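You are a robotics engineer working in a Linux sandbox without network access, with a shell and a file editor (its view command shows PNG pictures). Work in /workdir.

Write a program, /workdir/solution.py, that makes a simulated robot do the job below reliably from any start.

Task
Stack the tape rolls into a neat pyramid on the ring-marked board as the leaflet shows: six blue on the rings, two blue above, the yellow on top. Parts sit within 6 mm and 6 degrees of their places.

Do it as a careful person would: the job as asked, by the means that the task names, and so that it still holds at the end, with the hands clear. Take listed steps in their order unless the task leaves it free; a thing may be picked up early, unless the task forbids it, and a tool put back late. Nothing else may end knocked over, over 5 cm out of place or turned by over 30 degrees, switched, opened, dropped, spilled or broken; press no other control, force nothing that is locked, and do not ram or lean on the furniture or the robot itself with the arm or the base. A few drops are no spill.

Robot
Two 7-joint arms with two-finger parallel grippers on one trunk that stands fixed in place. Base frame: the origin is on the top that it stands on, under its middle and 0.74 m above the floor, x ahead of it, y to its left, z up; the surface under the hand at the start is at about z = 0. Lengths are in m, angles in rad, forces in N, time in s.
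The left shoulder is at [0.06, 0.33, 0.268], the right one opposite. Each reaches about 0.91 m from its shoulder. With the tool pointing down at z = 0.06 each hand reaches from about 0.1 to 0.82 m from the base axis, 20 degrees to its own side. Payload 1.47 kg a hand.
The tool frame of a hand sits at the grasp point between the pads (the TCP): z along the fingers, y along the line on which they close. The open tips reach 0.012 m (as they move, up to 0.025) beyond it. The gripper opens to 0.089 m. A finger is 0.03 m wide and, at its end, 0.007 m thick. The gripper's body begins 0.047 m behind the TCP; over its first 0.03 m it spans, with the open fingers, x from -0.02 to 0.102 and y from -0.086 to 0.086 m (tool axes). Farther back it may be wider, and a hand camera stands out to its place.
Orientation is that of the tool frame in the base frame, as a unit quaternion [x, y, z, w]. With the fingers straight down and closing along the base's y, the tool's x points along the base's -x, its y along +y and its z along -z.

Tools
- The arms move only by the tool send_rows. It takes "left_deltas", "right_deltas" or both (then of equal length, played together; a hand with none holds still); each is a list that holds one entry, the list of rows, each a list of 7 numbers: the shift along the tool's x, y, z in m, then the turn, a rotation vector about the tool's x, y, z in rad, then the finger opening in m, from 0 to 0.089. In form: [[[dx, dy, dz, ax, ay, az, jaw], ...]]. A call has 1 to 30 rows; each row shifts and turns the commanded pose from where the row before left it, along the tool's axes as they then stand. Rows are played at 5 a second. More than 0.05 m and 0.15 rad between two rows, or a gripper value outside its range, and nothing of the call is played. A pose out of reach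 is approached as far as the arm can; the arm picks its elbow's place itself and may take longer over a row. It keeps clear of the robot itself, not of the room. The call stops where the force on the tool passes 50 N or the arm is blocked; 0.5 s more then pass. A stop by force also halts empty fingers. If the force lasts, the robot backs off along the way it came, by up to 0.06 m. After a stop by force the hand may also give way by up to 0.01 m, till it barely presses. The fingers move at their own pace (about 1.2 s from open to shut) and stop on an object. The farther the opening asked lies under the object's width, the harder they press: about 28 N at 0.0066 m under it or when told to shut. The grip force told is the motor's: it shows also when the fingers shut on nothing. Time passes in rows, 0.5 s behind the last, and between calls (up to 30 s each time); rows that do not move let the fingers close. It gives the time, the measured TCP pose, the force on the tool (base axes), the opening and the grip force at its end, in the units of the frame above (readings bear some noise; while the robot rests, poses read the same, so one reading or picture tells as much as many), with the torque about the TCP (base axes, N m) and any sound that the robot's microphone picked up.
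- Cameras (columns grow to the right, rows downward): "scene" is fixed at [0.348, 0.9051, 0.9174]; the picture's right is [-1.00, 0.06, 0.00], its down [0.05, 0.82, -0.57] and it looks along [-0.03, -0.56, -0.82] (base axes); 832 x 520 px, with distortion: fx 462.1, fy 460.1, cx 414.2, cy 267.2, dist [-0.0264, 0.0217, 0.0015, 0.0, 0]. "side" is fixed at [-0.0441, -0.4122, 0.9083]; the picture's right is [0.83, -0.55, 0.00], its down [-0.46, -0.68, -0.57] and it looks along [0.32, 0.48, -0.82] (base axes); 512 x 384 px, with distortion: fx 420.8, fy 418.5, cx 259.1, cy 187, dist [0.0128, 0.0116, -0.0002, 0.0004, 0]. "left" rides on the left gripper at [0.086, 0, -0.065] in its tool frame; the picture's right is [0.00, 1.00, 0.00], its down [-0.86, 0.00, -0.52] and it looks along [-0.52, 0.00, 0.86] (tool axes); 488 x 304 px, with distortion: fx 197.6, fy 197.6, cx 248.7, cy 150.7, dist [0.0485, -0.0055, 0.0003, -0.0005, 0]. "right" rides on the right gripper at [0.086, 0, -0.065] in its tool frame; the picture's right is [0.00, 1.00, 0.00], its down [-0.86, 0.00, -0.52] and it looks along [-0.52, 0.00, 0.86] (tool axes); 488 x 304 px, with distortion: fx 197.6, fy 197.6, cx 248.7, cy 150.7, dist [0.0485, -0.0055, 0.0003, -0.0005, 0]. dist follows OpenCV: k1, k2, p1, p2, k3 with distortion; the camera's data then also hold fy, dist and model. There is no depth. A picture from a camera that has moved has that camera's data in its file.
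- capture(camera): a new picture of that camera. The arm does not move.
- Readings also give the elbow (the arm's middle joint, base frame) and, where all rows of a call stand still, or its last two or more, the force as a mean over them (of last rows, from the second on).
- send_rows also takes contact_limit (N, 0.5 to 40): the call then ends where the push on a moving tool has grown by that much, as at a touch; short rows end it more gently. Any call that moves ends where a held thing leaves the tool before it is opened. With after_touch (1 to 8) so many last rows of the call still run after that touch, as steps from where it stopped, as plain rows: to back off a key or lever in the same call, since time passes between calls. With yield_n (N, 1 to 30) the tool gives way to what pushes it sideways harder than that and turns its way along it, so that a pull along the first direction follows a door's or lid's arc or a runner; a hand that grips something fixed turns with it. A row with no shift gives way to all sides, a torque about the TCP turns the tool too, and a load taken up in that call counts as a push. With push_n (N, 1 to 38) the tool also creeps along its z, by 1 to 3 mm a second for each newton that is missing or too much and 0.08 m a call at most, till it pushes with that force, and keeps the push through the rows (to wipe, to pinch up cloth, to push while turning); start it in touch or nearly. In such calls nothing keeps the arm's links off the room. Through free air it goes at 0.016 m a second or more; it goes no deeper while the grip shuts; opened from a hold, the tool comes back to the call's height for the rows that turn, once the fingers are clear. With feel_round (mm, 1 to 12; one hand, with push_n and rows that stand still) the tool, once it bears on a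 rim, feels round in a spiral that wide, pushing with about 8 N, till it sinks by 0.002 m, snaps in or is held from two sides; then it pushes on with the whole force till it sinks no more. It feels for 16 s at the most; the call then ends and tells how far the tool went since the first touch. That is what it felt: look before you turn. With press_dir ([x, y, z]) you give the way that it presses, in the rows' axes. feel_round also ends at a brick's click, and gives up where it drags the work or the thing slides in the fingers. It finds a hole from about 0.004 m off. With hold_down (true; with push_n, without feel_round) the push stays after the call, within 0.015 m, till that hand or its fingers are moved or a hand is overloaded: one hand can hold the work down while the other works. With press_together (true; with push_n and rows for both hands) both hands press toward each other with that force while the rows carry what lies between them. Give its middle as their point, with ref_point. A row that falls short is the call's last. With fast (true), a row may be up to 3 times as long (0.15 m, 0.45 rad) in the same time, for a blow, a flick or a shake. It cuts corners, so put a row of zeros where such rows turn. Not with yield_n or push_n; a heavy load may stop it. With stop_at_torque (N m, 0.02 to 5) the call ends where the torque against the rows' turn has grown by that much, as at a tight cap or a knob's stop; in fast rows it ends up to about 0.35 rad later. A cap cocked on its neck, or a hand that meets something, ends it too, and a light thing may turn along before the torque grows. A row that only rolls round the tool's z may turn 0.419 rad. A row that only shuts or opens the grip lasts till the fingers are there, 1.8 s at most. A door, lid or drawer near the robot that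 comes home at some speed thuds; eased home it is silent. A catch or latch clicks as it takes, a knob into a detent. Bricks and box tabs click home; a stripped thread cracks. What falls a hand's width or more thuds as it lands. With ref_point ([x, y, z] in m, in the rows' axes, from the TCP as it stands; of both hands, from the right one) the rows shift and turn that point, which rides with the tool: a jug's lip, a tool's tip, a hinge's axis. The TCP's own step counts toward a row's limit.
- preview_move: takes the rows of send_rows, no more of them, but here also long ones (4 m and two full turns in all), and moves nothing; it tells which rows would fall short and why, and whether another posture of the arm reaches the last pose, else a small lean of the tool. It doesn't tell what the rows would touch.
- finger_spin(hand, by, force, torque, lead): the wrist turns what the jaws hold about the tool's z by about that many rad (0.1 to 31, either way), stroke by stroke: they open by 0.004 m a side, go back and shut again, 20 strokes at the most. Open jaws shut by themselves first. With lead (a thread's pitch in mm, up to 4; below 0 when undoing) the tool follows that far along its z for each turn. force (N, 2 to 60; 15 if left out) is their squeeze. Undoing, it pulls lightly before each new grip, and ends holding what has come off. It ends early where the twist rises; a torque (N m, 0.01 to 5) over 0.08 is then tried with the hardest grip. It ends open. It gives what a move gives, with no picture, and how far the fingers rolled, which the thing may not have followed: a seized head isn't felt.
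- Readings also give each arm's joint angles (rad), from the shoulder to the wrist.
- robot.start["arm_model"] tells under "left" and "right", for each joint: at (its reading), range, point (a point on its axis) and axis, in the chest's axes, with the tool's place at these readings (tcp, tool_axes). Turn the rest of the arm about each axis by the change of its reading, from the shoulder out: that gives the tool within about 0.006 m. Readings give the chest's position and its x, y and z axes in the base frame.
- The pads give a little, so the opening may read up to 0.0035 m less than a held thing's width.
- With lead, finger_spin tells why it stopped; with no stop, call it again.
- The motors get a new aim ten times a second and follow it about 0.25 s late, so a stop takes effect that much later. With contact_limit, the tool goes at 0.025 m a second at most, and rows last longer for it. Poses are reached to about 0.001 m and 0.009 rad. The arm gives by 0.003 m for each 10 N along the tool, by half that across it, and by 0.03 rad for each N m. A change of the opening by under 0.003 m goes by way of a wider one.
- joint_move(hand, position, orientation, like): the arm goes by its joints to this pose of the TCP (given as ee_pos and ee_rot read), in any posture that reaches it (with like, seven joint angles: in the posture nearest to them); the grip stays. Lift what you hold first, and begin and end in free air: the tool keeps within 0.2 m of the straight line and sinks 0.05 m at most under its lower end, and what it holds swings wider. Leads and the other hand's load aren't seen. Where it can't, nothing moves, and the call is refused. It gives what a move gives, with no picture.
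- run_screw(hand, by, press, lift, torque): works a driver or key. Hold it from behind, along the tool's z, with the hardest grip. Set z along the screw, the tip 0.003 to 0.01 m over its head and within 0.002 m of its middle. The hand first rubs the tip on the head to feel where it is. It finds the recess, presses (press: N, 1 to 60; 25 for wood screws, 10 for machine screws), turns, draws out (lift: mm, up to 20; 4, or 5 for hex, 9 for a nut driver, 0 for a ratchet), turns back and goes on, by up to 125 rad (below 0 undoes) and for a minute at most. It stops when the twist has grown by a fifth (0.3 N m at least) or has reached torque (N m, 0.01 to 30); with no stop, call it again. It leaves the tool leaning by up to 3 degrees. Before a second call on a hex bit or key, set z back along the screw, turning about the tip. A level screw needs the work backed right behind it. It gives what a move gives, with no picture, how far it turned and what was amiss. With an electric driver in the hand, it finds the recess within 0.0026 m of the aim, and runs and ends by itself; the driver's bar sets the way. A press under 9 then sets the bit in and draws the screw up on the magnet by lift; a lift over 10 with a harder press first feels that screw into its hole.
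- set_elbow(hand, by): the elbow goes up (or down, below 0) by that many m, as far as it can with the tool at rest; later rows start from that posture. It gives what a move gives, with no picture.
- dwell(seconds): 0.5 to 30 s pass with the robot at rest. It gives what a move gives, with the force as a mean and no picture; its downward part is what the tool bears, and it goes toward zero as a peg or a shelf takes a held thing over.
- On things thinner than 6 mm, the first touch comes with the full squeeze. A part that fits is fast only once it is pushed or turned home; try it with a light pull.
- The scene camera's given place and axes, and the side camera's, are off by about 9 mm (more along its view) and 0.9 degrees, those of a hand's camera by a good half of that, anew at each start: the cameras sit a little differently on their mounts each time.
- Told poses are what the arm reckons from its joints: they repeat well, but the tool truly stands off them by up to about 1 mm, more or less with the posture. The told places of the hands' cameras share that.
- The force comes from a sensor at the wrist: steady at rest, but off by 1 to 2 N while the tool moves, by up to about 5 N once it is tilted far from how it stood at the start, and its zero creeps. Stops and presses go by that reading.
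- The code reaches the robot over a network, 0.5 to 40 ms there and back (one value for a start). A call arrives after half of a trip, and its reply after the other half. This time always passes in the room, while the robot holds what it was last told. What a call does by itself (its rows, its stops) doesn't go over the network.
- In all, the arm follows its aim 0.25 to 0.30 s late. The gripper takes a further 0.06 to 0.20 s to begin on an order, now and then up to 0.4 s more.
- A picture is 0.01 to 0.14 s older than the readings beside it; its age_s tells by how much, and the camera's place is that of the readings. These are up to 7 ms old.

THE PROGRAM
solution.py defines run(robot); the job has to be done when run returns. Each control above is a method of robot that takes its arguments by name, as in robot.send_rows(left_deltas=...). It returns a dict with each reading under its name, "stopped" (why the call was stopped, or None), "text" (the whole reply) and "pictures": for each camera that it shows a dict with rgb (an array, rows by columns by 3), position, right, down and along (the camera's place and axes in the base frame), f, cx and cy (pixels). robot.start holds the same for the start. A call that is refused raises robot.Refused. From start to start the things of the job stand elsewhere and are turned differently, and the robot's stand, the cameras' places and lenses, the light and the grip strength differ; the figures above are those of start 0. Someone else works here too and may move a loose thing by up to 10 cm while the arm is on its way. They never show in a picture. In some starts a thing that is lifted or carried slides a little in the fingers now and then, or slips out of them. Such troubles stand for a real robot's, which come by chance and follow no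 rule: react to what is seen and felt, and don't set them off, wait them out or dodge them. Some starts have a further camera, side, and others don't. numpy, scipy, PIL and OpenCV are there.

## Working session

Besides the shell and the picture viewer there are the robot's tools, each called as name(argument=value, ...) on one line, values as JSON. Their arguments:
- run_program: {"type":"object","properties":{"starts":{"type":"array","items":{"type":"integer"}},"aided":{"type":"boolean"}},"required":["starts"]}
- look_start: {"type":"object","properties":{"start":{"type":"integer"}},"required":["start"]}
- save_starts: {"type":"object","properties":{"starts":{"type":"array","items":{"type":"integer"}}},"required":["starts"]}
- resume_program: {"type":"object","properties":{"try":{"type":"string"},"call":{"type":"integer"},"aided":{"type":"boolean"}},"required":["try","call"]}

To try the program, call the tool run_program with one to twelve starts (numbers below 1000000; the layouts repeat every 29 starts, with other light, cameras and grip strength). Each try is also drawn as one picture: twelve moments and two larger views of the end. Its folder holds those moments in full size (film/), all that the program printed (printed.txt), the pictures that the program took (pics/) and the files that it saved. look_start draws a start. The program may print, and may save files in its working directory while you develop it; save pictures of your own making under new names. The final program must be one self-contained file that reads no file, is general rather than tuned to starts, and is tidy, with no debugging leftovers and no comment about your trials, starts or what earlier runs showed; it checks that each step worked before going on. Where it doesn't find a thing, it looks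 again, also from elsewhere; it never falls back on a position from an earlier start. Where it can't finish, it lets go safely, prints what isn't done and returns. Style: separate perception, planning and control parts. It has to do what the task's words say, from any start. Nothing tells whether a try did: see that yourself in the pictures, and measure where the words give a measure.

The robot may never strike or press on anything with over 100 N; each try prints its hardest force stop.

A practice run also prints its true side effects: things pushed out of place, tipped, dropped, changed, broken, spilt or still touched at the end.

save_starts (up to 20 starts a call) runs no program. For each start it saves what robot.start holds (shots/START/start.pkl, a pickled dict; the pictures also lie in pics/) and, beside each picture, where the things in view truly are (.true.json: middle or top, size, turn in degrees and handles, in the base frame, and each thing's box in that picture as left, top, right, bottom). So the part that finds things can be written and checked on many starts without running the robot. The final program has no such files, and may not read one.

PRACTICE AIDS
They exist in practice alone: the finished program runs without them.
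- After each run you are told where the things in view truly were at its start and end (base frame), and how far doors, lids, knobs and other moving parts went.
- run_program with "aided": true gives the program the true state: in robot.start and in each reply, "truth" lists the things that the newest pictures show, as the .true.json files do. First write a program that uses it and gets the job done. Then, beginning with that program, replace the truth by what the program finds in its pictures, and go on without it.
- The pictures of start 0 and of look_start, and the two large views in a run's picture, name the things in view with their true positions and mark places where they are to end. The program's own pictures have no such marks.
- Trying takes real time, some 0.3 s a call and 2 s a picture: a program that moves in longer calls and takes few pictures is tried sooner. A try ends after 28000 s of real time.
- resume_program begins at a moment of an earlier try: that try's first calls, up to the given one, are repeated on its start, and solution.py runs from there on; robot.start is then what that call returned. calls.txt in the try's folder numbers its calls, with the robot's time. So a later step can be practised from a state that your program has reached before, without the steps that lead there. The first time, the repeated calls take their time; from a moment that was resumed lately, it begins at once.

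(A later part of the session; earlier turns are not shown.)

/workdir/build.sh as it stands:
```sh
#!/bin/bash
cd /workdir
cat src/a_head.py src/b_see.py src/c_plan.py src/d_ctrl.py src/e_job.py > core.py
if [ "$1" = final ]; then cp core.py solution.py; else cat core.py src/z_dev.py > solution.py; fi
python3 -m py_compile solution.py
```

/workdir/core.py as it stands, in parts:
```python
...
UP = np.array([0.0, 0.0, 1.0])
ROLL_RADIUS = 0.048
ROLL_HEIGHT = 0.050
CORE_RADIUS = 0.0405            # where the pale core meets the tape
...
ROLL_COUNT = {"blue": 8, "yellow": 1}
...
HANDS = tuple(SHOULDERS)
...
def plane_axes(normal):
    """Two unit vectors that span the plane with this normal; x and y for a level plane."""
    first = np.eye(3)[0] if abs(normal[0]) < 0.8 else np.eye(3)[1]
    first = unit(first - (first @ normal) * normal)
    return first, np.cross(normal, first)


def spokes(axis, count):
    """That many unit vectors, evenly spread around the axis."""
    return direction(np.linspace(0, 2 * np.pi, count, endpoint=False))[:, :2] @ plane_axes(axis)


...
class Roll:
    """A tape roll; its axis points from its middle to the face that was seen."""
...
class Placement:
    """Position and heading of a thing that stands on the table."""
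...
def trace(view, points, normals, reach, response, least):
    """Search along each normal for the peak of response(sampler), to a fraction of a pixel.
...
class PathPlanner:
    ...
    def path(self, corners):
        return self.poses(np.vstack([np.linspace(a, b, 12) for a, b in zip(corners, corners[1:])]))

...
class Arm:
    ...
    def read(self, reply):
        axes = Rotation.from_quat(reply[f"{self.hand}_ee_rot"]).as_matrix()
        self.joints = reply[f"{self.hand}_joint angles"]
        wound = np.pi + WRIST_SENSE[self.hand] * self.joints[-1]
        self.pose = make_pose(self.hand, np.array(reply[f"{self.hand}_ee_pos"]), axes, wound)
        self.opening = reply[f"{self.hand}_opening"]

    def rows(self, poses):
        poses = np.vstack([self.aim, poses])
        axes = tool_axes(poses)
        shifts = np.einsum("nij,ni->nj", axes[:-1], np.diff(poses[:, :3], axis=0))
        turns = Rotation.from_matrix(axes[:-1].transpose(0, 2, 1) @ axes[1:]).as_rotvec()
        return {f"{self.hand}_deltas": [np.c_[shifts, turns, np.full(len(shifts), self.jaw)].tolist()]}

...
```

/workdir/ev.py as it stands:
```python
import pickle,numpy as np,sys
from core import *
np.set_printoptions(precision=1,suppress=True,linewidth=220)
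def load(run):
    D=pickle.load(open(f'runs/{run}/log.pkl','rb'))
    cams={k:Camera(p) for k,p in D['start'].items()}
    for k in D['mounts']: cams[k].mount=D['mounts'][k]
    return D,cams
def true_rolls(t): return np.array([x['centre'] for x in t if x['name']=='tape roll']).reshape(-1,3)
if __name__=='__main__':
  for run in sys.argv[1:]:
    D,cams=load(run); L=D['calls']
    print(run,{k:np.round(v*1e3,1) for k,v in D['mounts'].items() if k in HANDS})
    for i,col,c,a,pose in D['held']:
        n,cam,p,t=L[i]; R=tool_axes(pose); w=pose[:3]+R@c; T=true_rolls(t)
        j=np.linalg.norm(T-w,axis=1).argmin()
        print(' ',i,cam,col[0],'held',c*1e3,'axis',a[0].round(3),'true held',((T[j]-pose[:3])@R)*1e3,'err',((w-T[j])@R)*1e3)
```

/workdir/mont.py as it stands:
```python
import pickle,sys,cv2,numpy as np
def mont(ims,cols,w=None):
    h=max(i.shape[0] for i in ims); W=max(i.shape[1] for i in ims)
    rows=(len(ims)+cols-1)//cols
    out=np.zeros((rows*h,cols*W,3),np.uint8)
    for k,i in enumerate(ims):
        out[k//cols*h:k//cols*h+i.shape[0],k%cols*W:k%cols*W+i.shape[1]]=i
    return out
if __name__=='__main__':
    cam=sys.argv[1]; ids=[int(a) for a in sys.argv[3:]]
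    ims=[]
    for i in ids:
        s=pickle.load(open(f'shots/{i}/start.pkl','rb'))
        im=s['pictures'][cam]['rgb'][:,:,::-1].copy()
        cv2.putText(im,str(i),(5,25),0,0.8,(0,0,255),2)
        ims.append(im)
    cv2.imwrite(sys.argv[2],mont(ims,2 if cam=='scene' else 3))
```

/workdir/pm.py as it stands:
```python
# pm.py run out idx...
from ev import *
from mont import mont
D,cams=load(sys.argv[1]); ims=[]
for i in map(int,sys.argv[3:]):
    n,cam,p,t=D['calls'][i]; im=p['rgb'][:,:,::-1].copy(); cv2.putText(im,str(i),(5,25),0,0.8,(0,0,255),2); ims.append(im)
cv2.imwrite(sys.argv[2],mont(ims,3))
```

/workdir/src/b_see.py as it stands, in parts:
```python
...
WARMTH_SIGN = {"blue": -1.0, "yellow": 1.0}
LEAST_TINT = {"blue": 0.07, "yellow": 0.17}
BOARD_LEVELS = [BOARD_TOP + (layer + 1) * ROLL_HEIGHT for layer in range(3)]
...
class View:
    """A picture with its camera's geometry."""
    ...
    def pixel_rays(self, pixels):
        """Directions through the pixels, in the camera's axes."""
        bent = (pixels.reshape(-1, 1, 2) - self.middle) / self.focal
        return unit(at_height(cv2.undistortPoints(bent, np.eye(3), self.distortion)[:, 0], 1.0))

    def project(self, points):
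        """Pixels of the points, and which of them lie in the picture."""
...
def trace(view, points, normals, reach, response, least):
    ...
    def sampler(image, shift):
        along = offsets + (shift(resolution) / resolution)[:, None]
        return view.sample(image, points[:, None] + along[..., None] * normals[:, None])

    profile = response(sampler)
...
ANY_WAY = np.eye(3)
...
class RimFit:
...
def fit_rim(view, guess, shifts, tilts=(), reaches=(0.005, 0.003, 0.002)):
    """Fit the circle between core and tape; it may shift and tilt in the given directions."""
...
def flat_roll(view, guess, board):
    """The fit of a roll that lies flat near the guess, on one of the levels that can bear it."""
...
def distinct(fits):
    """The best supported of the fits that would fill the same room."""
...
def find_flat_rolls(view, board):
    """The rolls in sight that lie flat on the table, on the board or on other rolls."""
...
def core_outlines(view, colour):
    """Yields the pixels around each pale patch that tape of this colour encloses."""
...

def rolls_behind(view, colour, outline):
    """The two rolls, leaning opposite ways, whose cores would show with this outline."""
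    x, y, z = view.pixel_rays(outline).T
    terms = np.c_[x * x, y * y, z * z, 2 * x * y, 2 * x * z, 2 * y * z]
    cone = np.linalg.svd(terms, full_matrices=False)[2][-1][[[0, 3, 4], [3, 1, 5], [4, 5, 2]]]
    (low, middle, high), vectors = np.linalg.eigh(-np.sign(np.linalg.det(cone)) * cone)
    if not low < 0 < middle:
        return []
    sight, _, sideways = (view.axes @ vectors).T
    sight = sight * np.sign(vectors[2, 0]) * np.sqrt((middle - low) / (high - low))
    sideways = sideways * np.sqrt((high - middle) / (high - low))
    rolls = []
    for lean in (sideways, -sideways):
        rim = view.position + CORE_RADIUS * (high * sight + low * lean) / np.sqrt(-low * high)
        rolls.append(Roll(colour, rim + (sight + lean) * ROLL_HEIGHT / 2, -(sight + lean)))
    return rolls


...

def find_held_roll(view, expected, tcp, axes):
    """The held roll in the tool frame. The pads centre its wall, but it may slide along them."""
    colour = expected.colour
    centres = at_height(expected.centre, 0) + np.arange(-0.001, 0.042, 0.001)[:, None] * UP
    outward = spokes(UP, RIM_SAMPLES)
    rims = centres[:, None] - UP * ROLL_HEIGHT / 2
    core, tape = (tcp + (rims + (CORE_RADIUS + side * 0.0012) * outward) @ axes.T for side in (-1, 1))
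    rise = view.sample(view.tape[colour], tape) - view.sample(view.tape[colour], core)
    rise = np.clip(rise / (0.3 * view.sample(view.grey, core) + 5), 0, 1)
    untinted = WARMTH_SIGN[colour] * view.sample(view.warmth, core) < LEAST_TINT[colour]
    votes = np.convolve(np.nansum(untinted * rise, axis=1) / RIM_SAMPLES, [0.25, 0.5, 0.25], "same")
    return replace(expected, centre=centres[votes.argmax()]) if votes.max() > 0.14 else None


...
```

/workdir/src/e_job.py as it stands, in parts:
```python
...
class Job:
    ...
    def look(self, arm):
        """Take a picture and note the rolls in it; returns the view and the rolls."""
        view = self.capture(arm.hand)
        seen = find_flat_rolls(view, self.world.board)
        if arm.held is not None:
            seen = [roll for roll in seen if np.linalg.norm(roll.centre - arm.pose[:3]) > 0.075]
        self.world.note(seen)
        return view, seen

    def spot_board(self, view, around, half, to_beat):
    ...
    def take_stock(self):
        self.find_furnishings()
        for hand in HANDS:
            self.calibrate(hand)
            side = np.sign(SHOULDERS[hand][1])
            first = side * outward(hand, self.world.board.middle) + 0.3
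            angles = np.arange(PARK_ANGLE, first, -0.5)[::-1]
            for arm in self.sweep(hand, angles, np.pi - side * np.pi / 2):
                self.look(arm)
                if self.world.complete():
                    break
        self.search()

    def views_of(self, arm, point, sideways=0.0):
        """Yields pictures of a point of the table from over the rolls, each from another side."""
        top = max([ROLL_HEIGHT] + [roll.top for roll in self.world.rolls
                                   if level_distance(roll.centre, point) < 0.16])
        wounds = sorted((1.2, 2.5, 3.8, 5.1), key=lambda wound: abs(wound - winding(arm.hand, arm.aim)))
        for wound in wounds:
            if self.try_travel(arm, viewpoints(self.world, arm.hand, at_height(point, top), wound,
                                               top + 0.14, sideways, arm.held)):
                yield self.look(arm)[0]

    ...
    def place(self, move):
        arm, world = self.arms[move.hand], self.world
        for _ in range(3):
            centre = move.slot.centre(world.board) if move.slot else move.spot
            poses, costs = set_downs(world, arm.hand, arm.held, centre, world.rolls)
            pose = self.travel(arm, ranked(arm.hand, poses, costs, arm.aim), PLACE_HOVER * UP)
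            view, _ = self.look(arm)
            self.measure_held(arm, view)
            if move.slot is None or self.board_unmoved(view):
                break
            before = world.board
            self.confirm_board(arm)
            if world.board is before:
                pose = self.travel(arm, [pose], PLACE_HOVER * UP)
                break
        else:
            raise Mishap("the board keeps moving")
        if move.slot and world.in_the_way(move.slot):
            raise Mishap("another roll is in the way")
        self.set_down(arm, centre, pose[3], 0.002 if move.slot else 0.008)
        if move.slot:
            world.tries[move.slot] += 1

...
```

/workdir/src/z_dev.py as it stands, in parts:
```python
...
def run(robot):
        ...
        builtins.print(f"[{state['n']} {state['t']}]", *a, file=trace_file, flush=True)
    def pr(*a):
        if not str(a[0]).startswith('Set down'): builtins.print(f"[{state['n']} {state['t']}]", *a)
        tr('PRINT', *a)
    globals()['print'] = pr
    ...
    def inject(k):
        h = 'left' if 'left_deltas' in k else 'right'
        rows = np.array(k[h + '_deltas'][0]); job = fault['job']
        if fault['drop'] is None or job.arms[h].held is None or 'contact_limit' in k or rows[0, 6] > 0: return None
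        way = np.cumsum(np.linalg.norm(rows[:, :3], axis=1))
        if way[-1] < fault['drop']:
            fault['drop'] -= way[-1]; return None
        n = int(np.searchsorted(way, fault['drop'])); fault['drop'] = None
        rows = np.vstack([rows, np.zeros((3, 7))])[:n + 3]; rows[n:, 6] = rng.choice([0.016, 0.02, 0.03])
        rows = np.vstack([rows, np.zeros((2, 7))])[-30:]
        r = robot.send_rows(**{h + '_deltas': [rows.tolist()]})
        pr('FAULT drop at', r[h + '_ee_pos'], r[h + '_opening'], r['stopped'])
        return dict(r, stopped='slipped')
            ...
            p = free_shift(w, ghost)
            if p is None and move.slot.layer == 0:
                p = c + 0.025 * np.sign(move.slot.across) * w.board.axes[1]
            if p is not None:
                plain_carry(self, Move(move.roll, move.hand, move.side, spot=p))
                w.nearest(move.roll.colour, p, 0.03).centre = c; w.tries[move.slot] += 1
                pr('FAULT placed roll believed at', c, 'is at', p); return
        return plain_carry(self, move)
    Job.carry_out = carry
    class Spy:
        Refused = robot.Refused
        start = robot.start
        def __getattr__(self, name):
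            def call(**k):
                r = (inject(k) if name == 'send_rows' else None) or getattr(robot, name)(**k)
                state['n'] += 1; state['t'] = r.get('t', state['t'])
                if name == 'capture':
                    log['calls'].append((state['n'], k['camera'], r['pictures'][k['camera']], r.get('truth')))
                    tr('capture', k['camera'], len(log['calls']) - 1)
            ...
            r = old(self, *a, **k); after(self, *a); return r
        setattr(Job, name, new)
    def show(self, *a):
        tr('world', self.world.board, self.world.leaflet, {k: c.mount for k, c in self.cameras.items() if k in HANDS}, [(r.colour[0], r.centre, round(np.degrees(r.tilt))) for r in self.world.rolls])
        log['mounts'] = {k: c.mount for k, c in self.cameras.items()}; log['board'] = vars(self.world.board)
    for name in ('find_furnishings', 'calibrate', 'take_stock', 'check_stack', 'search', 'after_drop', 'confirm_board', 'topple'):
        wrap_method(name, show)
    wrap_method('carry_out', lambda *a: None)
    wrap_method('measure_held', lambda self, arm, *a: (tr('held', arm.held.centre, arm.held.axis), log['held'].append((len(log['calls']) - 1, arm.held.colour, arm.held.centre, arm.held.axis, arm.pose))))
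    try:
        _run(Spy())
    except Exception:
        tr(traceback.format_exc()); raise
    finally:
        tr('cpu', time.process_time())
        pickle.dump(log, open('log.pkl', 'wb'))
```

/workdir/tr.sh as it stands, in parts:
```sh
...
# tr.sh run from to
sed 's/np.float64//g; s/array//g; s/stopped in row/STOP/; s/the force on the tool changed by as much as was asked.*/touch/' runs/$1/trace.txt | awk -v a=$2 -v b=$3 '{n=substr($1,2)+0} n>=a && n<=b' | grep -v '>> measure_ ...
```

View /workdir/view/a.png

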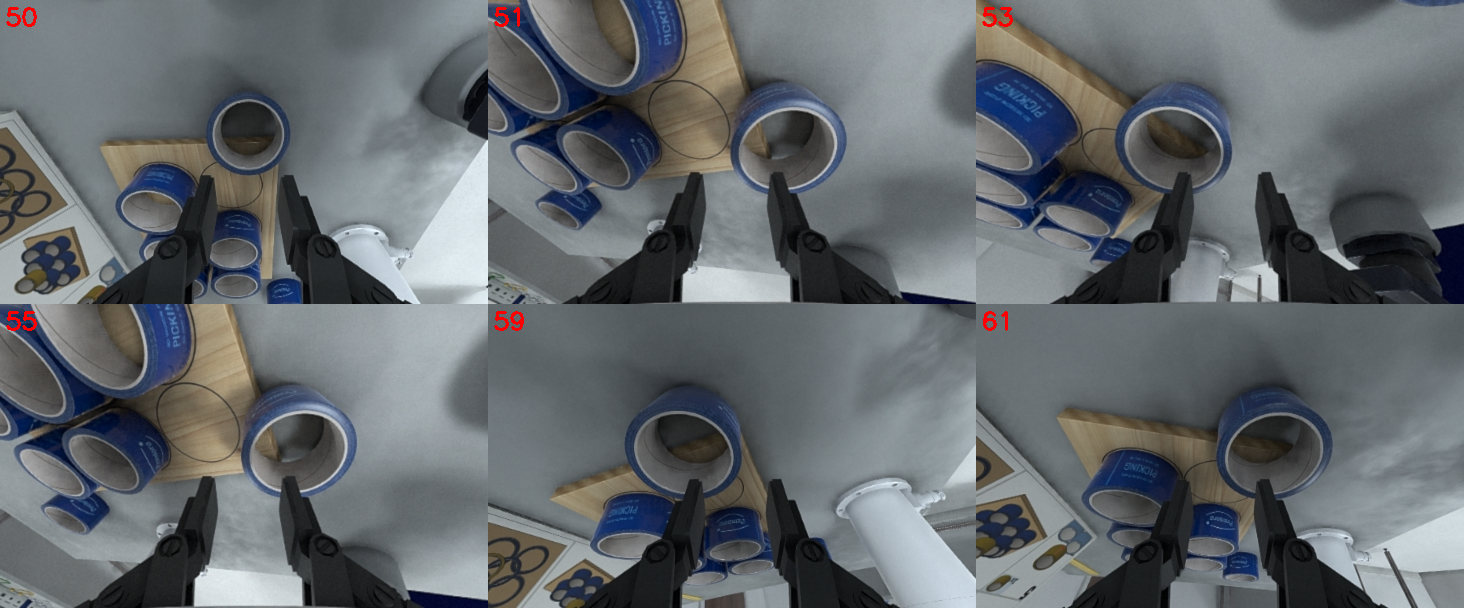

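```bash
cd /workdir && python3 - <<'E'
s=open('src/b_see.py').read()
a=s.index('def rolls_behind'); b=s.index('def find_held_roll')
new='''def rolls_behind(view, colour, rays):
    """The two rolls, leaning opposite ways, whose cores' rims would lie on these rays."""
    x, y, z = rays.T
    terms = np.c_[x * x, y * y, z * z, 2 * x * y, 2 * x * z, 2 * y * z]
    cone = np.linalg.svd(terms, full_matrices=False)[2][-1][[[0, 3, 4], [3, 1, 5], [4, 5, 2]]]
    (low, middle, high), vectors = np.linalg.eigh(-np.sign(np.linalg.det(cone)) * cone)
    if not low < 0 < middle:
        return []
    sight, _, sideways = (view.axes @ vectors).T
    sight = sight * np.sign(vectors[2, 0]) * np.sqrt((middle - low) / (high - low))
    sideways = sideways * np.sqrt((high - middle) / (high - low))
    rolls = []
    for lean in (sideways, -sideways):
        rim = view.position + CORE_RADIUS * (high * sight + low * lean) / np.sqrt(-low * high)
        rolls.append(Roll(colour, rim + (sight + lean) * ROLL_HEIGHT / 2, -(sight + lean)))
    return rolls


def tape_cover(view, roll):
    """Pixels of the tape's colour within the roll's silhouette, less the other pixels there."""
    edge = roll.centre + ROLL_RADIUS * spokes(roll.axis, 36)
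    pixels, _ = view.project(np.vstack([edge + side * roll.axis * ROLL_HEIGHT / 2 for side in (-1, 1)]))
    silhouette = cv2.fillConvexPoly(np.zeros(view.grey.shape, np.uint8),
                                    cv2.convexHull(np.rint(pixels).astype(np.int32)), 1)
    tint = WARMTH_SIGN[roll.colour] * view.warmth[silhouette > 0]
    return np.clip(tint / (1.5 * LEAST_TINT[roll.colour]) - 1, -1, 1).sum()


def tilted_roll(view, guess):
    """The fit of a roll near the guess that leans on something or stands on its edge."""
    if np.linalg.norm(guess.rim - view.position) > 0.42:
        return None
    fit = fit_rim(view, guess, ANY_WAY, plane_axes(guess.axis), (0.008, 0.005, 0.003, 0.002))
    if fit is None or fit.support < 0.7:
        return None
    rays = view.rays(fit.roll.rim + CORE_RADIUS * spokes(fit.roll.axis, 36))
    roll = max(rolls_behind(view, guess.colour, rays), default=fit.roll,
               key=lambda roll: tape_cover(view, roll))
    if roll.tilt < np.radians(6) or not -0.015 < roll.bottom < BOARD_LEVELS[1] + 0.01:
        return None
    return RimFit(replace(roll, error=4 * fit.roll.error), fit.support)


def find_tilted_rolls(view, expected=()):
    """The tilted rolls near the camera that show a whole core, or lie about where expected."""
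    guesses = [guess for colour in ROLL_COUNT for outline in core_outlines(view, colour)
               for guess in rolls_behind(view, colour, view.pixel_rays(outline))[:1]]
    fits = (tilted_roll(view, guess) for guess in [*expected, *guesses])
    return [fit.roll for fit in distinct(filter(None, fits))]


def find_any_rolls(view, board):
    flat = find_flat_rolls(view, board)
    return flat + [roll for roll in find_tilted_rolls(view)
                   if all(np.linalg.norm(roll.rim - other.rim) > 0.04 for other in flat)]


def find_roll_again(view, roll, board):
    """The roll as this near view shows it; None if it isn't there."""
    laid_flat = Roll(roll.colour, roll.rim - UP * ROLL_HEIGHT / 2)
    fit = flat_roll(view, laid_flat, board)
    if fit and fit.support > (0.5 if roll.tilt == 0 else 0.8):
        return fit.roll
    return next((seen for seen in find_tilted_rolls(view, [roll, laid_flat])
                 if seen.colour == roll.colour and np.linalg.norm(seen.rim - roll.rim) < 0.04), None)


'''
s=s[:a]+new+s[b:]
open('src/b_see.py','w').write(s)

s=open('src/e_job.py').read()
s=s.replace('''"""Take a picture and note the rolls in it; returns the view and the rolls."""''','''"""Take a picture and note the rolls in it; returns the view."""''')
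s=s.replace("        return view, seen\n","        return view\n").replace("self.look(arm)[0]","self.look(arm)").replace("view, _ = self.look(arm)","view = self.look(arm)")
open('src/e_job.py','w').write(s)

s=open('src/z_dev.py').read()
s=s.replace("""        if not str(a[0]).startswith('Set down'): builtins.print(f"[{state['n']} {state['t']}]", *a)
""","""        said[str(a[0])] = said.get(str(a[0]), 0) + 1
        if not str(a[0]).startswith(('Set down', 'Not done', 'Trying again: the roll slipped')) and (said[str(a[0])] <= 3 or 'FAULT' in a[0]): builtins.print(f"[{state['n']}]", *a)
""").replace("    def pr(*a):","    said = {}\n    def pr(*a):")
s=s.replace("rows = np.vstack([rows, np.zeros((3, 7))])[:n + 3]; rows[n:, 6] = rng.choice([0.016, 0.02, 0.03])","n = min(n, 22); rows = np.vstack([rows[:n + 3], np.zeros((6, 7))])[:n + 6]; rows[n:, 6] = rng.choice([0.018, 0.022, 0.03])")
s=s.replace("    Job.carry_out = carry\n","    Job.carry_out = carry\n    globals()['MOST_MOVES'] = 28\n")
open('src/z_dev.py','w').write(s)
E
./build.sh && cat > ev12.py <<'E'
# leaning rolls in logged pictures against the truth
from ev import *
import os
np.set_printoptions(precision=3)
for run in sys.argv[1:]:
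    run=os.path.basename(run); D,cams=load(run); L=D['calls']; prior=None; out=[]
    for k,(c,cam,p,t) in enumerate(L):
        T=[x for x in t or [] if x['name']=='tape roll' and x['tilt']>5]
        if not T or cam not in HANDS: continue
        v=View(p,cams[cam]); x=T[0]; ctr=np.array(x['centre']); d=np.linalg.norm(ctr-v.position)
        if d>0.42: continue
        F=[r for r in find_tilted_rolls(v,[prior] if prior else []) if np.linalg.norm(r.centre-ctr)<0.05]
        if F and abs(np.degrees(F[0].tilt)-x['tilt'])<5: prior=F[0]
        out.append(f"{k}:{d:.2f}:"+(f"{np.degrees(F[0].tilt):.0f}/{np.linalg.norm(F[0].centre-ctr)*1e3:.0f}" if F else '-'))
        if len(out)>24: break
    print(run,x['tilt'],' '.join(out))
E
python3 ev12.py runs/017_start{1,2,3,4}
```

```text
017_start1 19 41:0.29:- 42:0.35:- 43:0.32:19/1 44:0.32:19/1 45:0.18:19/1 46:0.25:19/1 47:0.18:19/1 48:0.24:19/1 49:0.18:19/1 50:0.25:19/0 51:0.18:19/1 52:0.24:19/1 53:0.18:19/1 54:0.25:19/1 55:0.18:19/1 56:0.24:19/1 57:0.18:19/1 58:0.25:18/1 59:0.18:19/1 60:0.24:19/1 61:0.18:19/1 62:0.25:19/1 63:0.18:19/1 64:0.24:19/1 65:0.18:19/1
017_start2 23 40:0.24:24/2 41:0.36:- 42:0.19:23/2 43:0.23:23/2 44:0.18:23/2 45:0.24:23/2 46:0.18:23/1 47:0.24:23/2 48:0.19:23/2 49:0.24:23/2 50:0.28:22/2 51:0.27:24/2 52:0.19:23/2 53:0.24:23/3 54:0.18:23/1 55:0.24:23/3 56:0.18:23/1 57:0.24:24/3 58:0.19:22/2 59:0.23:23/2 60:0.19:23/2 61:0.24:22/2 62:0.28:22/2 63:0.27:24/2 64:0.18:23/1
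017_start3 15 50:0.26:14/1 51:0.41:14/4 52:0.18:15/1 53:0.26:14/1 54:0.18:15/1 55:0.26:34/6 56:0.19:14/1 57:0.26:14/4 58:0.19:14/1 59:0.26:14/4 60:0.19:14/2 61:0.26:14/4 62:0.19:14/1 63:0.26:14/4 64:0.19:15/1 65:0.26:34/7 66:0.18:15/1 67:0.26:33/6 68:0.18:15/1 69:0.26:33/6 70:0.18:15/1 71:0.26:32/6 72:0.19:14/1 73:0.26:14/4 74:0.19:14/1
017_start4 16 45:0.28:15/1 46:0.39:15/3 47:0.19:16/1 48:0.25:16/1 49:0.19:16/1 50:0.25:16/1 51:0.19:16/0 52:0.25:15/0 53:0.19:16/0 54:0.25:16/0 55:0.19:16/1 56:0.25:15/0 57:0.19:16/0 58:0.25:15/0 59:0.19:16/0 60:0.25:16/1 61:0.19:16/1 62:0.25:16/1 63:0.19:16/1 64:0.25:16/1 65:0.19:16/1 66:0.25:16/1 67:0.19:16/1 68:0.25:16/0 69:0.19:16/0
```

run_program(starts=[1,2,3,4,7,8], aided=true)

```text
start 1: the program ran to its end; ended at 513 s after 293 calls; force stops 0; side effects: none; picture: runs/018_start1/film.png
truly, at the start (base frame, m): ring-marked board middle [0.314, 0.246, 0.009], turned -90.0 degrees; tape roll middle [0.09, 0.463, 0.025], turned 93.0 degrees; tape roll middle [0.176, -0.033, 0.025], turned -21.0 degrees; tape roll middle [0.086, 0.614, 0.025], turned -103.0 degrees; tape roll middle [0.235, -0.192, 0.025], turned -38.0 degrees; tape roll middle [0.274, 0.534, 0.025], turned 84.0 degrees; tape roll middle [0.433, -0.023, 0.025], turned 168.0 degrees; tape roll middle [0.269, 0.677, 0.025], turned -23.0 degrees; tape roll middle [0.568, -0.055, 0.025], turned 21.0 degrees; tape roll middle [0.424, -0.23, 0.025], turned 15.0 degrees; leaflet middle [0.576, 0.295, 0.133], turned -85.0 degrees
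truly, at the end (base frame, m): ring-marked board middle [0.314, 0.246, 0.009], turned -90.0 degrees; tape roll middle [0.263, 0.246, 0.043], turned -49.0 degrees; tape roll middle [0.263, 0.348, 0.043], turned -46.0 degrees; tape roll middle [0.312, 0.297, 0.093], turned -117.0 degrees; tape roll middle [0.264, 0.146, 0.043], turned 179.0 degrees; tape roll middle [0.314, 0.195, 0.093], turned -45.0 degrees; tape roll middle [0.365, 0.247, 0.043], turned -122.0 degrees; tape roll middle [0.365, 0.349, 0.043], turned -40.0 degrees; tape roll middle [0.366, 0.145, 0.043], turned 48.0 degrees; tape roll middle [0.314, 0.246, 0.143], turned 58.0 degrees; clamp disc middle [0.32, -0.74, 0.007], turned -90.0 degrees; filter wheel middle [0.32, -0.875, 0.009], turned -65.0 degrees
[112] FAULT drop at [0.3996, 0.4596, 0.1212] 0.0 None
[162] FAULT drop at [0.2816, 0.3834, 0.1211] 0.0128 None
[164] Trying again: the left arm was stopped on its way.
[181] FAULT drop at [0.2829, 0.3833, 0.1424] 0.0128 None
[183] Trying again: the left arm was stopped on its way.
[291] The pyramid stands.

start 2: the program ran to its end; ended at 562 s after 331 calls; force stops 0; side effects: none; picture: runs/018_start2/film.png
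truly, at the start (base frame, m): ring-marked board middle [0.38, 0.212, 0.009], turned -87.0 degrees; tape roll middle [0.334, 0.473, 0.025], turned -80.0 degrees; tape roll middle [0.166, -0.023, 0.025], turned -67.0 degrees; tape roll middle [0.062, 0.514, 0.025], turned -141.0 degrees; tape roll middle [0.224, -0.175, 0.025], turned -16.0 degrees; tape roll middle [0.472, 0.513, 0.025], turned 95.0 degrees; tape roll middle [0.373, -0.081, 0.025], turned 166.0 degrees; tape roll middle [0.395, 0.7, 0.025], turned -17.0 degrees; tape roll middle [0.642, -0.106, 0.025], turned 1.0 degrees; tape roll middle [0.411, -0.257, 0.025], turned -175.0 degrees; leaflet middle [0.667, 0.23, 0.133], turned -90.0 degrees
truly, at the end (base frame, m): ring-marked board middle [0.38, 0.212, 0.009], turned -87.0 degrees; tape roll middle [0.325, 0.312, 0.043], turned -131.0 degrees; tape roll middle [0.335, 0.108, 0.043], turned 52.0 degrees; tape roll middle [0.33, 0.21, 0.043], turned -15.0 degrees; tape roll middle [0.384, 0.161, 0.093], turned 28.0 degrees; tape roll middle [0.428, 0.317, 0.043], turned 101.0 degrees; tape roll middle [0.431, 0.215, 0.043], turned -125.0 degrees; tape roll middle [0.379, 0.263, 0.093], turned -132.0 degrees; tape roll middle [0.436, 0.113, 0.043], turned 29.0 degrees; tape roll middle [0.381, 0.213, 0.143], turned 7.0 degrees; clamp disc middle [0.37, -0.79, 0.007], turned -90.0 degrees; filter wheel middle [0.37, -0.925, 0.009], turned -65.0 degrees
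[94] FAULT drop at [0.493, 0.2935, 0.1208] 0.0 None
[160] FAULT drop at [0.3759, 0.4028, 0.1474] 0.0 None
[207] FAULT drop at [0.2955, 0.1909, 0.1308] 0.0 None
[329] The pyramid stands.

start 3: the program ran to its end; ended at 486 s after 291 calls; force stops 0; side effects: none; picture: runs/018_start3/film.png
truly, at the start (base frame, m): ring-marked board middle [0.345, 0.204, 0.009], turned -98.0 degrees; tape roll middle [0.214, 0.484, 0.025], turned -90.0 degrees; tape roll middle [0.194, -0.091, 0.025], turned 8.0 degrees; tape roll middle [0.278, 0.689, 0.025], turned -165.0 degrees; tape roll middle [0.195, -0.269, 0.025], turned 177.0 degrees; tape roll middle [0.372, 0.499, 0.025], turned -161.0 degrees; tape roll middle [0.346, -0.089, 0.025], turned 56.0 degrees; tape roll middle [0.469, 0.652, 0.025], turned 145.0 degrees; tape roll middle [0.563, -0.217, 0.025], turned -72.0 degrees; tape roll middle [0.392, -0.266, 0.025], turned -81.0 degrees; leaflet middle [0.661, 0.172, 0.133], turned -90.0 degrees
truly, at the end (base frame, m): ring-marked board middle [0.345, 0.204, 0.009], turned -98.0 degrees; tape roll middle [0.352, 0.255, 0.093], turned 100.0 degrees; tape roll middle [0.338, 0.154, 0.093], turned 84.0 degrees; tape roll middle [0.307, 0.312, 0.043], turned 106.0 degrees; tape roll middle [0.281, 0.11, 0.043], turned -77.0 degrees; tape roll middle [0.396, 0.198, 0.043], turned 146.0 degrees; tape roll middle [0.295, 0.212, 0.043], turned 117.0 degrees; tape roll middle [0.408, 0.299, 0.043], turned 103.0 degrees; tape roll middle [0.382, 0.097, 0.043], turned -62.0 degrees; tape roll middle [0.346, 0.204, 0.143], turned -94.0 degrees; clamp disc middle [0.37, -0.79, 0.007], turned -90.0 degrees; filter wheel middle [0.37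, -0.925, 0.009], turned -65.0 degrees
[202] FAULT drop at [0.3288, 0.4348, 0.138] 0.0 None
[289] The pyramid stands.

start 4: the program ran to its end; ended at 480 s after 290 calls; force stops 0; side effects: none; picture: runs/018_start4/film.png
truly, at the start (base frame, m): ring-marked board middle [0.355, 0.25, 0.009], turned -90.0 degrees; tape roll middle [0.193, 0.512, 0.025], turned -91.0 degrees; tape roll middle [0.166, -0.014, 0.025], turned 35.0 degrees; tape roll middle [0.252, 0.669, 0.025], turned -34.0 degrees; tape roll middle [0.263, -0.16, 0.025], turned 78.0 degrees; tape roll middle [0.464, 0.511, 0.025], turned 120.0 degrees; tape roll middle [0.394, -0.011, 0.025], turned 20.0 degrees; tape roll middle [0.516, 0.744, 0.025], turned -134.0 degrees; tape roll middle [0.68, -0.074, 0.025], turned 125.0 degrees; tape roll middle [0.411, -0.176, 0.025], turned -54.0 degrees; leaflet middle [0.655, 0.237, 0.133], turned -87.0 degrees
truly, at the end (base frame, m): ring-marked board middle [0.355, 0.25, 0.009], turned -90.0 degrees; tape roll middle [0.193, 0.512, 0.025], turned -91.0 degrees; tape roll middle [0.304, 0.149, 0.043], turned -36.0 degrees; tape roll middle [0.305, 0.351, 0.043], turned -157.0 degrees; tape roll middle [0.406, 0.148, 0.043], turned 148.0 degrees; tape roll middle [0.526, 0.29, 0.048], turned 4.0 degrees; tape roll middle [0.406, 0.25, 0.043], turned 57.0 degrees; tape roll middle [0.407, 0.352, 0.043], turned -176.0 degrees; tape roll middle [0.304, 0.251, 0.043], turned -12.0 degrees; tape roll middle [0.411, -0.176, 0.025], turned -54.0 degrees; clamp disc middle [0.37, -0.74, 0.007], turned -90.0 degrees; filter wheel middle [0.37, -0.875, 0.009], turned -65.0 degrees
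[75] FAULT drop at [0.3793, 0.0551, 0.1238] 0.0 stopped in row 23 (right hand): the held thing left the tool; the commanded pose is now the measured one
[125] FAULT drop at [0.3988, 0.2979, 0.1478] 0.0 None
[164] Trying again: the blue roll isn't where it should be.
[201] Trying again: the left arm has no clear way.
[204] Trying again: the blue roll isn't where it should be.
[288] Stopping: no blue roll was found within reach.

start 7: the program ran to its end; ended at 483 s after 283 calls; force stops 0; side effects: none; picture: runs/018_start7/film.png
truly, at the start (base frame, m): ring-marked board middle [0.355, 0.2, 0.009], turned -90.0 degrees; tape roll middle [0.276, 0.527, 0.025], turned -130.0 degrees; tape roll middle [0.326, -0.087, 0.025], turned -84.0 degrees; tape roll middle [0.272, 0.681, 0.025], turned 19.0 degrees; tape roll middle [0.087, -0.199, 0.025], turned -125.0 degrees; tape roll middle [0.45, 0.459, 0.025], turned -100.0 degrees; tape roll middle [0.463, -0.096, 0.025], turned -159.0 degrees; tape roll middle [0.46, 0.639, 0.025], turned -173.0 degrees; tape roll middle [0.626, -0.15, 0.025], turned 178.0 degrees; tape roll middle [0.338, -0.317, 0.025], turned 163.0 degrees; leaflet middle [0.652, 0.201, 0.133], turned -88.0 degrees
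truly, at the end (base frame, m): ring-marked board middle [0.355, 0.2, 0.009], turned -90.0 degrees; tape roll middle [0.357, 0.253, 0.093], turned 133.0 degrees; tape roll middle [0.305, 0.202, 0.043], turned -44.0 degrees; tape roll middle [0.306, 0.304, 0.043], turned 7.0 degrees; tape roll middle [0.358, 0.151, 0.093], turned -78.0 degrees; tape roll middle [0.407, 0.304, 0.043], turned -129.0 degrees; tape roll middle [0.305, 0.101, 0.043], turned -148.0 degrees; tape roll middle [0.407, 0.202, 0.043], turned 146.0 degrees; tape roll middle [0.405, 0.099, 0.043], turned -153.0 degrees; tape roll middle [0.356, 0.202, 0.143], turned 14.0 degrees; clamp disc middle [0.37, -0.79, 0.007], turned -90.0 degrees; filter wheel middle [0.37, -0.925, 0.009], turned -65.0 degrees
[75] FAULT drop at [0.5389, -0.1863, 0.1193] 0.0 None
[93] FAULT drop at [0.4056, 0.3058, 0.1201] 0.0 None
[155] FAULT drop at [0.1148, -0.1658, 0.1192] 0.0128 None
[157] Trying again: the right arm was stopped on its way.
[281] The pyramid stands.

start 8: the program ran to its end; ended at 484 s after 281 calls; force stops 0; side effects: none; picture: runs/018_start8/film.png
truly, at the start (base frame, m): ring-marked board middle [0.355, 0.25, 0.009], turned -90.0 degrees; tape roll middle [0.103, 0.499, 0.025], turned -44.0 degrees; tape roll middle [0.236, -0.01, 0.025], turned 95.0 degrees; tape roll middle [0.168, 0.651, 0.025], turned 115.0 degrees; tape roll middle [0.1, -0.128, 0.025], turned 90.0 degrees; tape roll middle [0.441, 0.514, 0.025], turned 8.0 degrees; tape roll middle [0.378, -0.027, 0.025], turned 151.0 degrees; tape roll middle [0.456, 0.675, 0.025], turned 104.0 degrees; tape roll middle [0.562, -0.042, 0.025], turned -89.0 degrees; tape roll middle [0.278, -0.21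, 0.025], turned 168.0 degrees; leaflet middle [0.647, 0.299, 0.133], turned -89.0 degrees
truly, at the end (base frame, m): ring-marked board middle [0.355, 0.25, 0.009], turned -90.0 degrees; tape roll middle [0.355, 0.302, 0.093], turned -124.0 degrees; tape roll middle [0.303, 0.249, 0.043], turned 122.0 degrees; tape roll middle [0.302, 0.351, 0.043], turned -19.0 degrees; tape roll middle [0.355, 0.198, 0.093], turned 110.0 degrees; tape roll middle [0.406, 0.25, 0.043], turned -29.0 degrees; tape roll middle [0.405, 0.147, 0.043], turned 174.0 degrees; tape roll middle [0.405, 0.352, 0.043], turned 71.0 degrees; tape roll middle [0.303, 0.147, 0.043], turned -72.0 degrees; tape roll middle [0.353, 0.25, 0.143], turned -135.0 degrees; clamp disc middle [0.37, -0.74, 0.007], turned -90.0 degrees; filter wheel middle [0.37, -0.875, 0.009], turned -65.0 degrees
[124] FAULT drop at [0.3082, 0.2082, 0.1225] 0.0 None
[139] FAULT drop at [0.3061, 0.1942, 0.1202] 0.0 None
[186] FAULT drop at [0.5201, -0.0428, 0.1195] 0.0128 None
[188] Trying again: the left arm was stopped on its way.
[279] The pyramid stands.
```

```bash
cd /workdir && cat > tw.sh <<'E'
#!/bin/bash
# tw.sh run from to : events and odd rolls only
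sed 's/np.float64//g; s/array//g' runs/$1/trace.txt | awk -v a=$2 -v b=$3 '{n=substr($1,2)+0} n>=a && n<=b' | grep -E "${5:-capture|>>|PRINT|world|preview}" | grep -v 'measure_held' | sed -E 's/world Placement.*\}/world/' | sed -E "s/\('[by]', \(\[[^]]*\]\), 0\),? ?/./g; s/, error=.*hand=/ /; s/Move\(roll=Roll\(colour=//" | cut -c1-${4:-190}
E
chmod +x tw.sh; ./tw.sh 018_start4 123 290 | head -70; python3 - <<'E'
import pickle
D=pickle.load(open('/workdir/runs/018_start4/log.pkl','rb'))
last=None
for k,c in enumerate(D['calls']):
    T=[(x['centre'],x['yaw'],x['tilt']) for x in c[3] if x['name']=='tape roll' and x['tilt']>5]
    if T and T!=last: print(k,c[0],T); last=T
E
```

```text
[125 207.0] PRINT FAULT drop at [0.3988, 0.2979, 0.1478] 0.0 None
[126 211.3] PRINT Trying again: the roll slipped out of the fingers.
[126 211.3] >> after_drop
[128 215.3] world [........]
[128 215.3] >> search
[131 217.7] capture left 31
[134 221.4] capture left 32
[137 225.3] capture left 33
[140 231.7] capture left 34
[143 237.6] capture left 35
[144 237.6] capture scene 36
[145 237.6] capture side 37
[145 237.6] world [.........]
[145 237.6] >> carry_out 'blue', centre=([0.3923, 0.3431, 0.043 ]), axis=([0., 0., 1.]) 'left', side=1, slot=Slot(step=0, colour='blue', along=(-0.102), across=(0.051), layer=0), spot=None)
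[148 244.9] capture left 38
[155 255.0] capture left 39
[158 260.6] capture left 40
[161 263.9] capture left 41
[161 263.9] PRINT Set down: blue roll, back row, at -0.102 m along the board, 0.9 mm off.
[161 263.9] >> carry_out 'blue', centre=([0.3742, 0.0429, 0.075 ]), axis=([0., 0., 1.]) 'left', side=-1, slot=Slot(step=0, colour='blue', along=(0.0), across=(0.051), layer=0), spot=None)
[164 268.2] capture left 42
[164 268.2] PRINT Trying again: the blue roll isn't where it should be.
[164 268.2] >> search
[167 271.1] capture left 43
[170 274.1] capture left 44
[173 279.1] capture left 45
[176 286.1] capture left 46
[179 290.6] capture left 47
[180 290.6] capture scene 48
[181 290.6] capture side 49
[181 290.6] world [.........]
[181 290.6] >> carry_out 'blue', centre=([0.3958, 0.3451, 0.043 ]), axis=([0., 0., 1.]) 'left', side=1, slot=Slot(step=0, colour='blue', along=(-0.102), across=(0.051), layer=0), spot=None)
[184 297.9] capture left 50
[191 307.9] capture left 51
[194 313.5] capture left 52
[197 316.8] capture left 53
[197 316.8] PRINT Set down: blue roll, back row, at -0.102 m along the board, 0.9 mm off.
[197 316.8] >> carry_out 'blue', centre=([0.1873, 0.5336, 0.075 ]), axis=([0., 0., 1.]) 'left', side=1, slot=Slot(step=0, colour='blue', along=(0.0), across=(0.051), layer=0), spot=None)
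[201 325.9] capture left 54
[201 325.9] PRINT Trying again: the left arm has no clear way.
[201 325.9] >> carry_out 'blue', centre=([ 0.4935, -0.0094,  0.075 ]), axis=([0., 0., 1.]) 'left', side=1, slot=Slot(step=0, colour='blue', along=(0.102), across=(0.051), layer=0), spot=None
[204 332.8] capture left 55
[204 332.8] PRINT Trying again: the blue roll isn't where it should be.
[204 332.8] >> search
[204 332.8] world [.........]
[204 332.8] >> carry_out 'blue', centre=([ 0.3942, -0.0125,  0.025 ]), axis=([0., 0., 1.]) 'left', side=1, slot=Slot(step=0, colour='blue', along=(0.0), across=(0.051), layer=0), spot=None)
[207 336.9] capture left 56
[214 348.8] capture left 57
[217 354.4] capture left 58
[220 357.7] capture left 59
[220 357.7] PRINT Set down: blue roll, back row, at +0.000 m along the board, 0.7 mm off.
[220 357.7] >> carry_out 'blue', centre=([ 0.2635, -0.1601,  0.025 ]), axis=([0., 0., 1.]) 'left', side=1, slot=Slot(step=0, colour='blue', along=(0.102), across=(0.051), layer=0), spot=None
[223 362.8] capture left 60
[230 375.5] capture left 61
[233 381.3] capture left 62
[236 384.6] capture left 63
[236 384.6] PRINT Set down: blue roll, back row, at +0.102 m along the board, 1.1 mm off.
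[236 384.6] >> carry_out 'blue', centre=([ 0.5219, -0.0692,  0.025 ]), axis=([0., 0., 1.]) 'left', side=1, slot=Slot(step=1, colour='blue', along=(0.0), across=(-0.051), layer=0), spot=None)
[239 388.6] capture left 64
[247 406.2] capture left 65
[250 411.9] capture left 66
[253 415.4] capture left 67
[253 415.4] PRINT Set down: blue roll, front row, at +0.000 m along the board, 0.7 mm off.
[253 415.4] >> carry_out 'blue', centre=([0.2424, 0.6589, 0.025 ]), axis=([0., 0., 1.]) 'left', side=-1, slot=Slot(step=1, colour='blue', along=(-0.102), across=(-0.051), layer=0), spot=None
[256 420.5] capture left 68
[263 434.7] capture left 69
[266 440.3] capture left 70
[269 443.6] capture left 71
[269 443.6] PRINT Set down: blue roll, front row, at -0.102 m along the board, 2.0 mm off.
[269 443.6] >> carry_out 'blue', centre=([ 0.1665, -0.0152,  0.025 ]), axis=([0., 0., 1.]) 'left', side=1, slot=Slot(step=1, colour='blue', along=(0.102), across=(-0.051), layer=0), spot=Non
21 81 [([0.424, 0.055, 0.061], 136.0, 25)]
31 131 [([0.526, 0.29, 0.048], 4.0, 90)]
```

```bash
cd /workdir && python3 pm.py 018_start4 view/a.png 31 32 33 34 35 45
```

```text
(no output)
```

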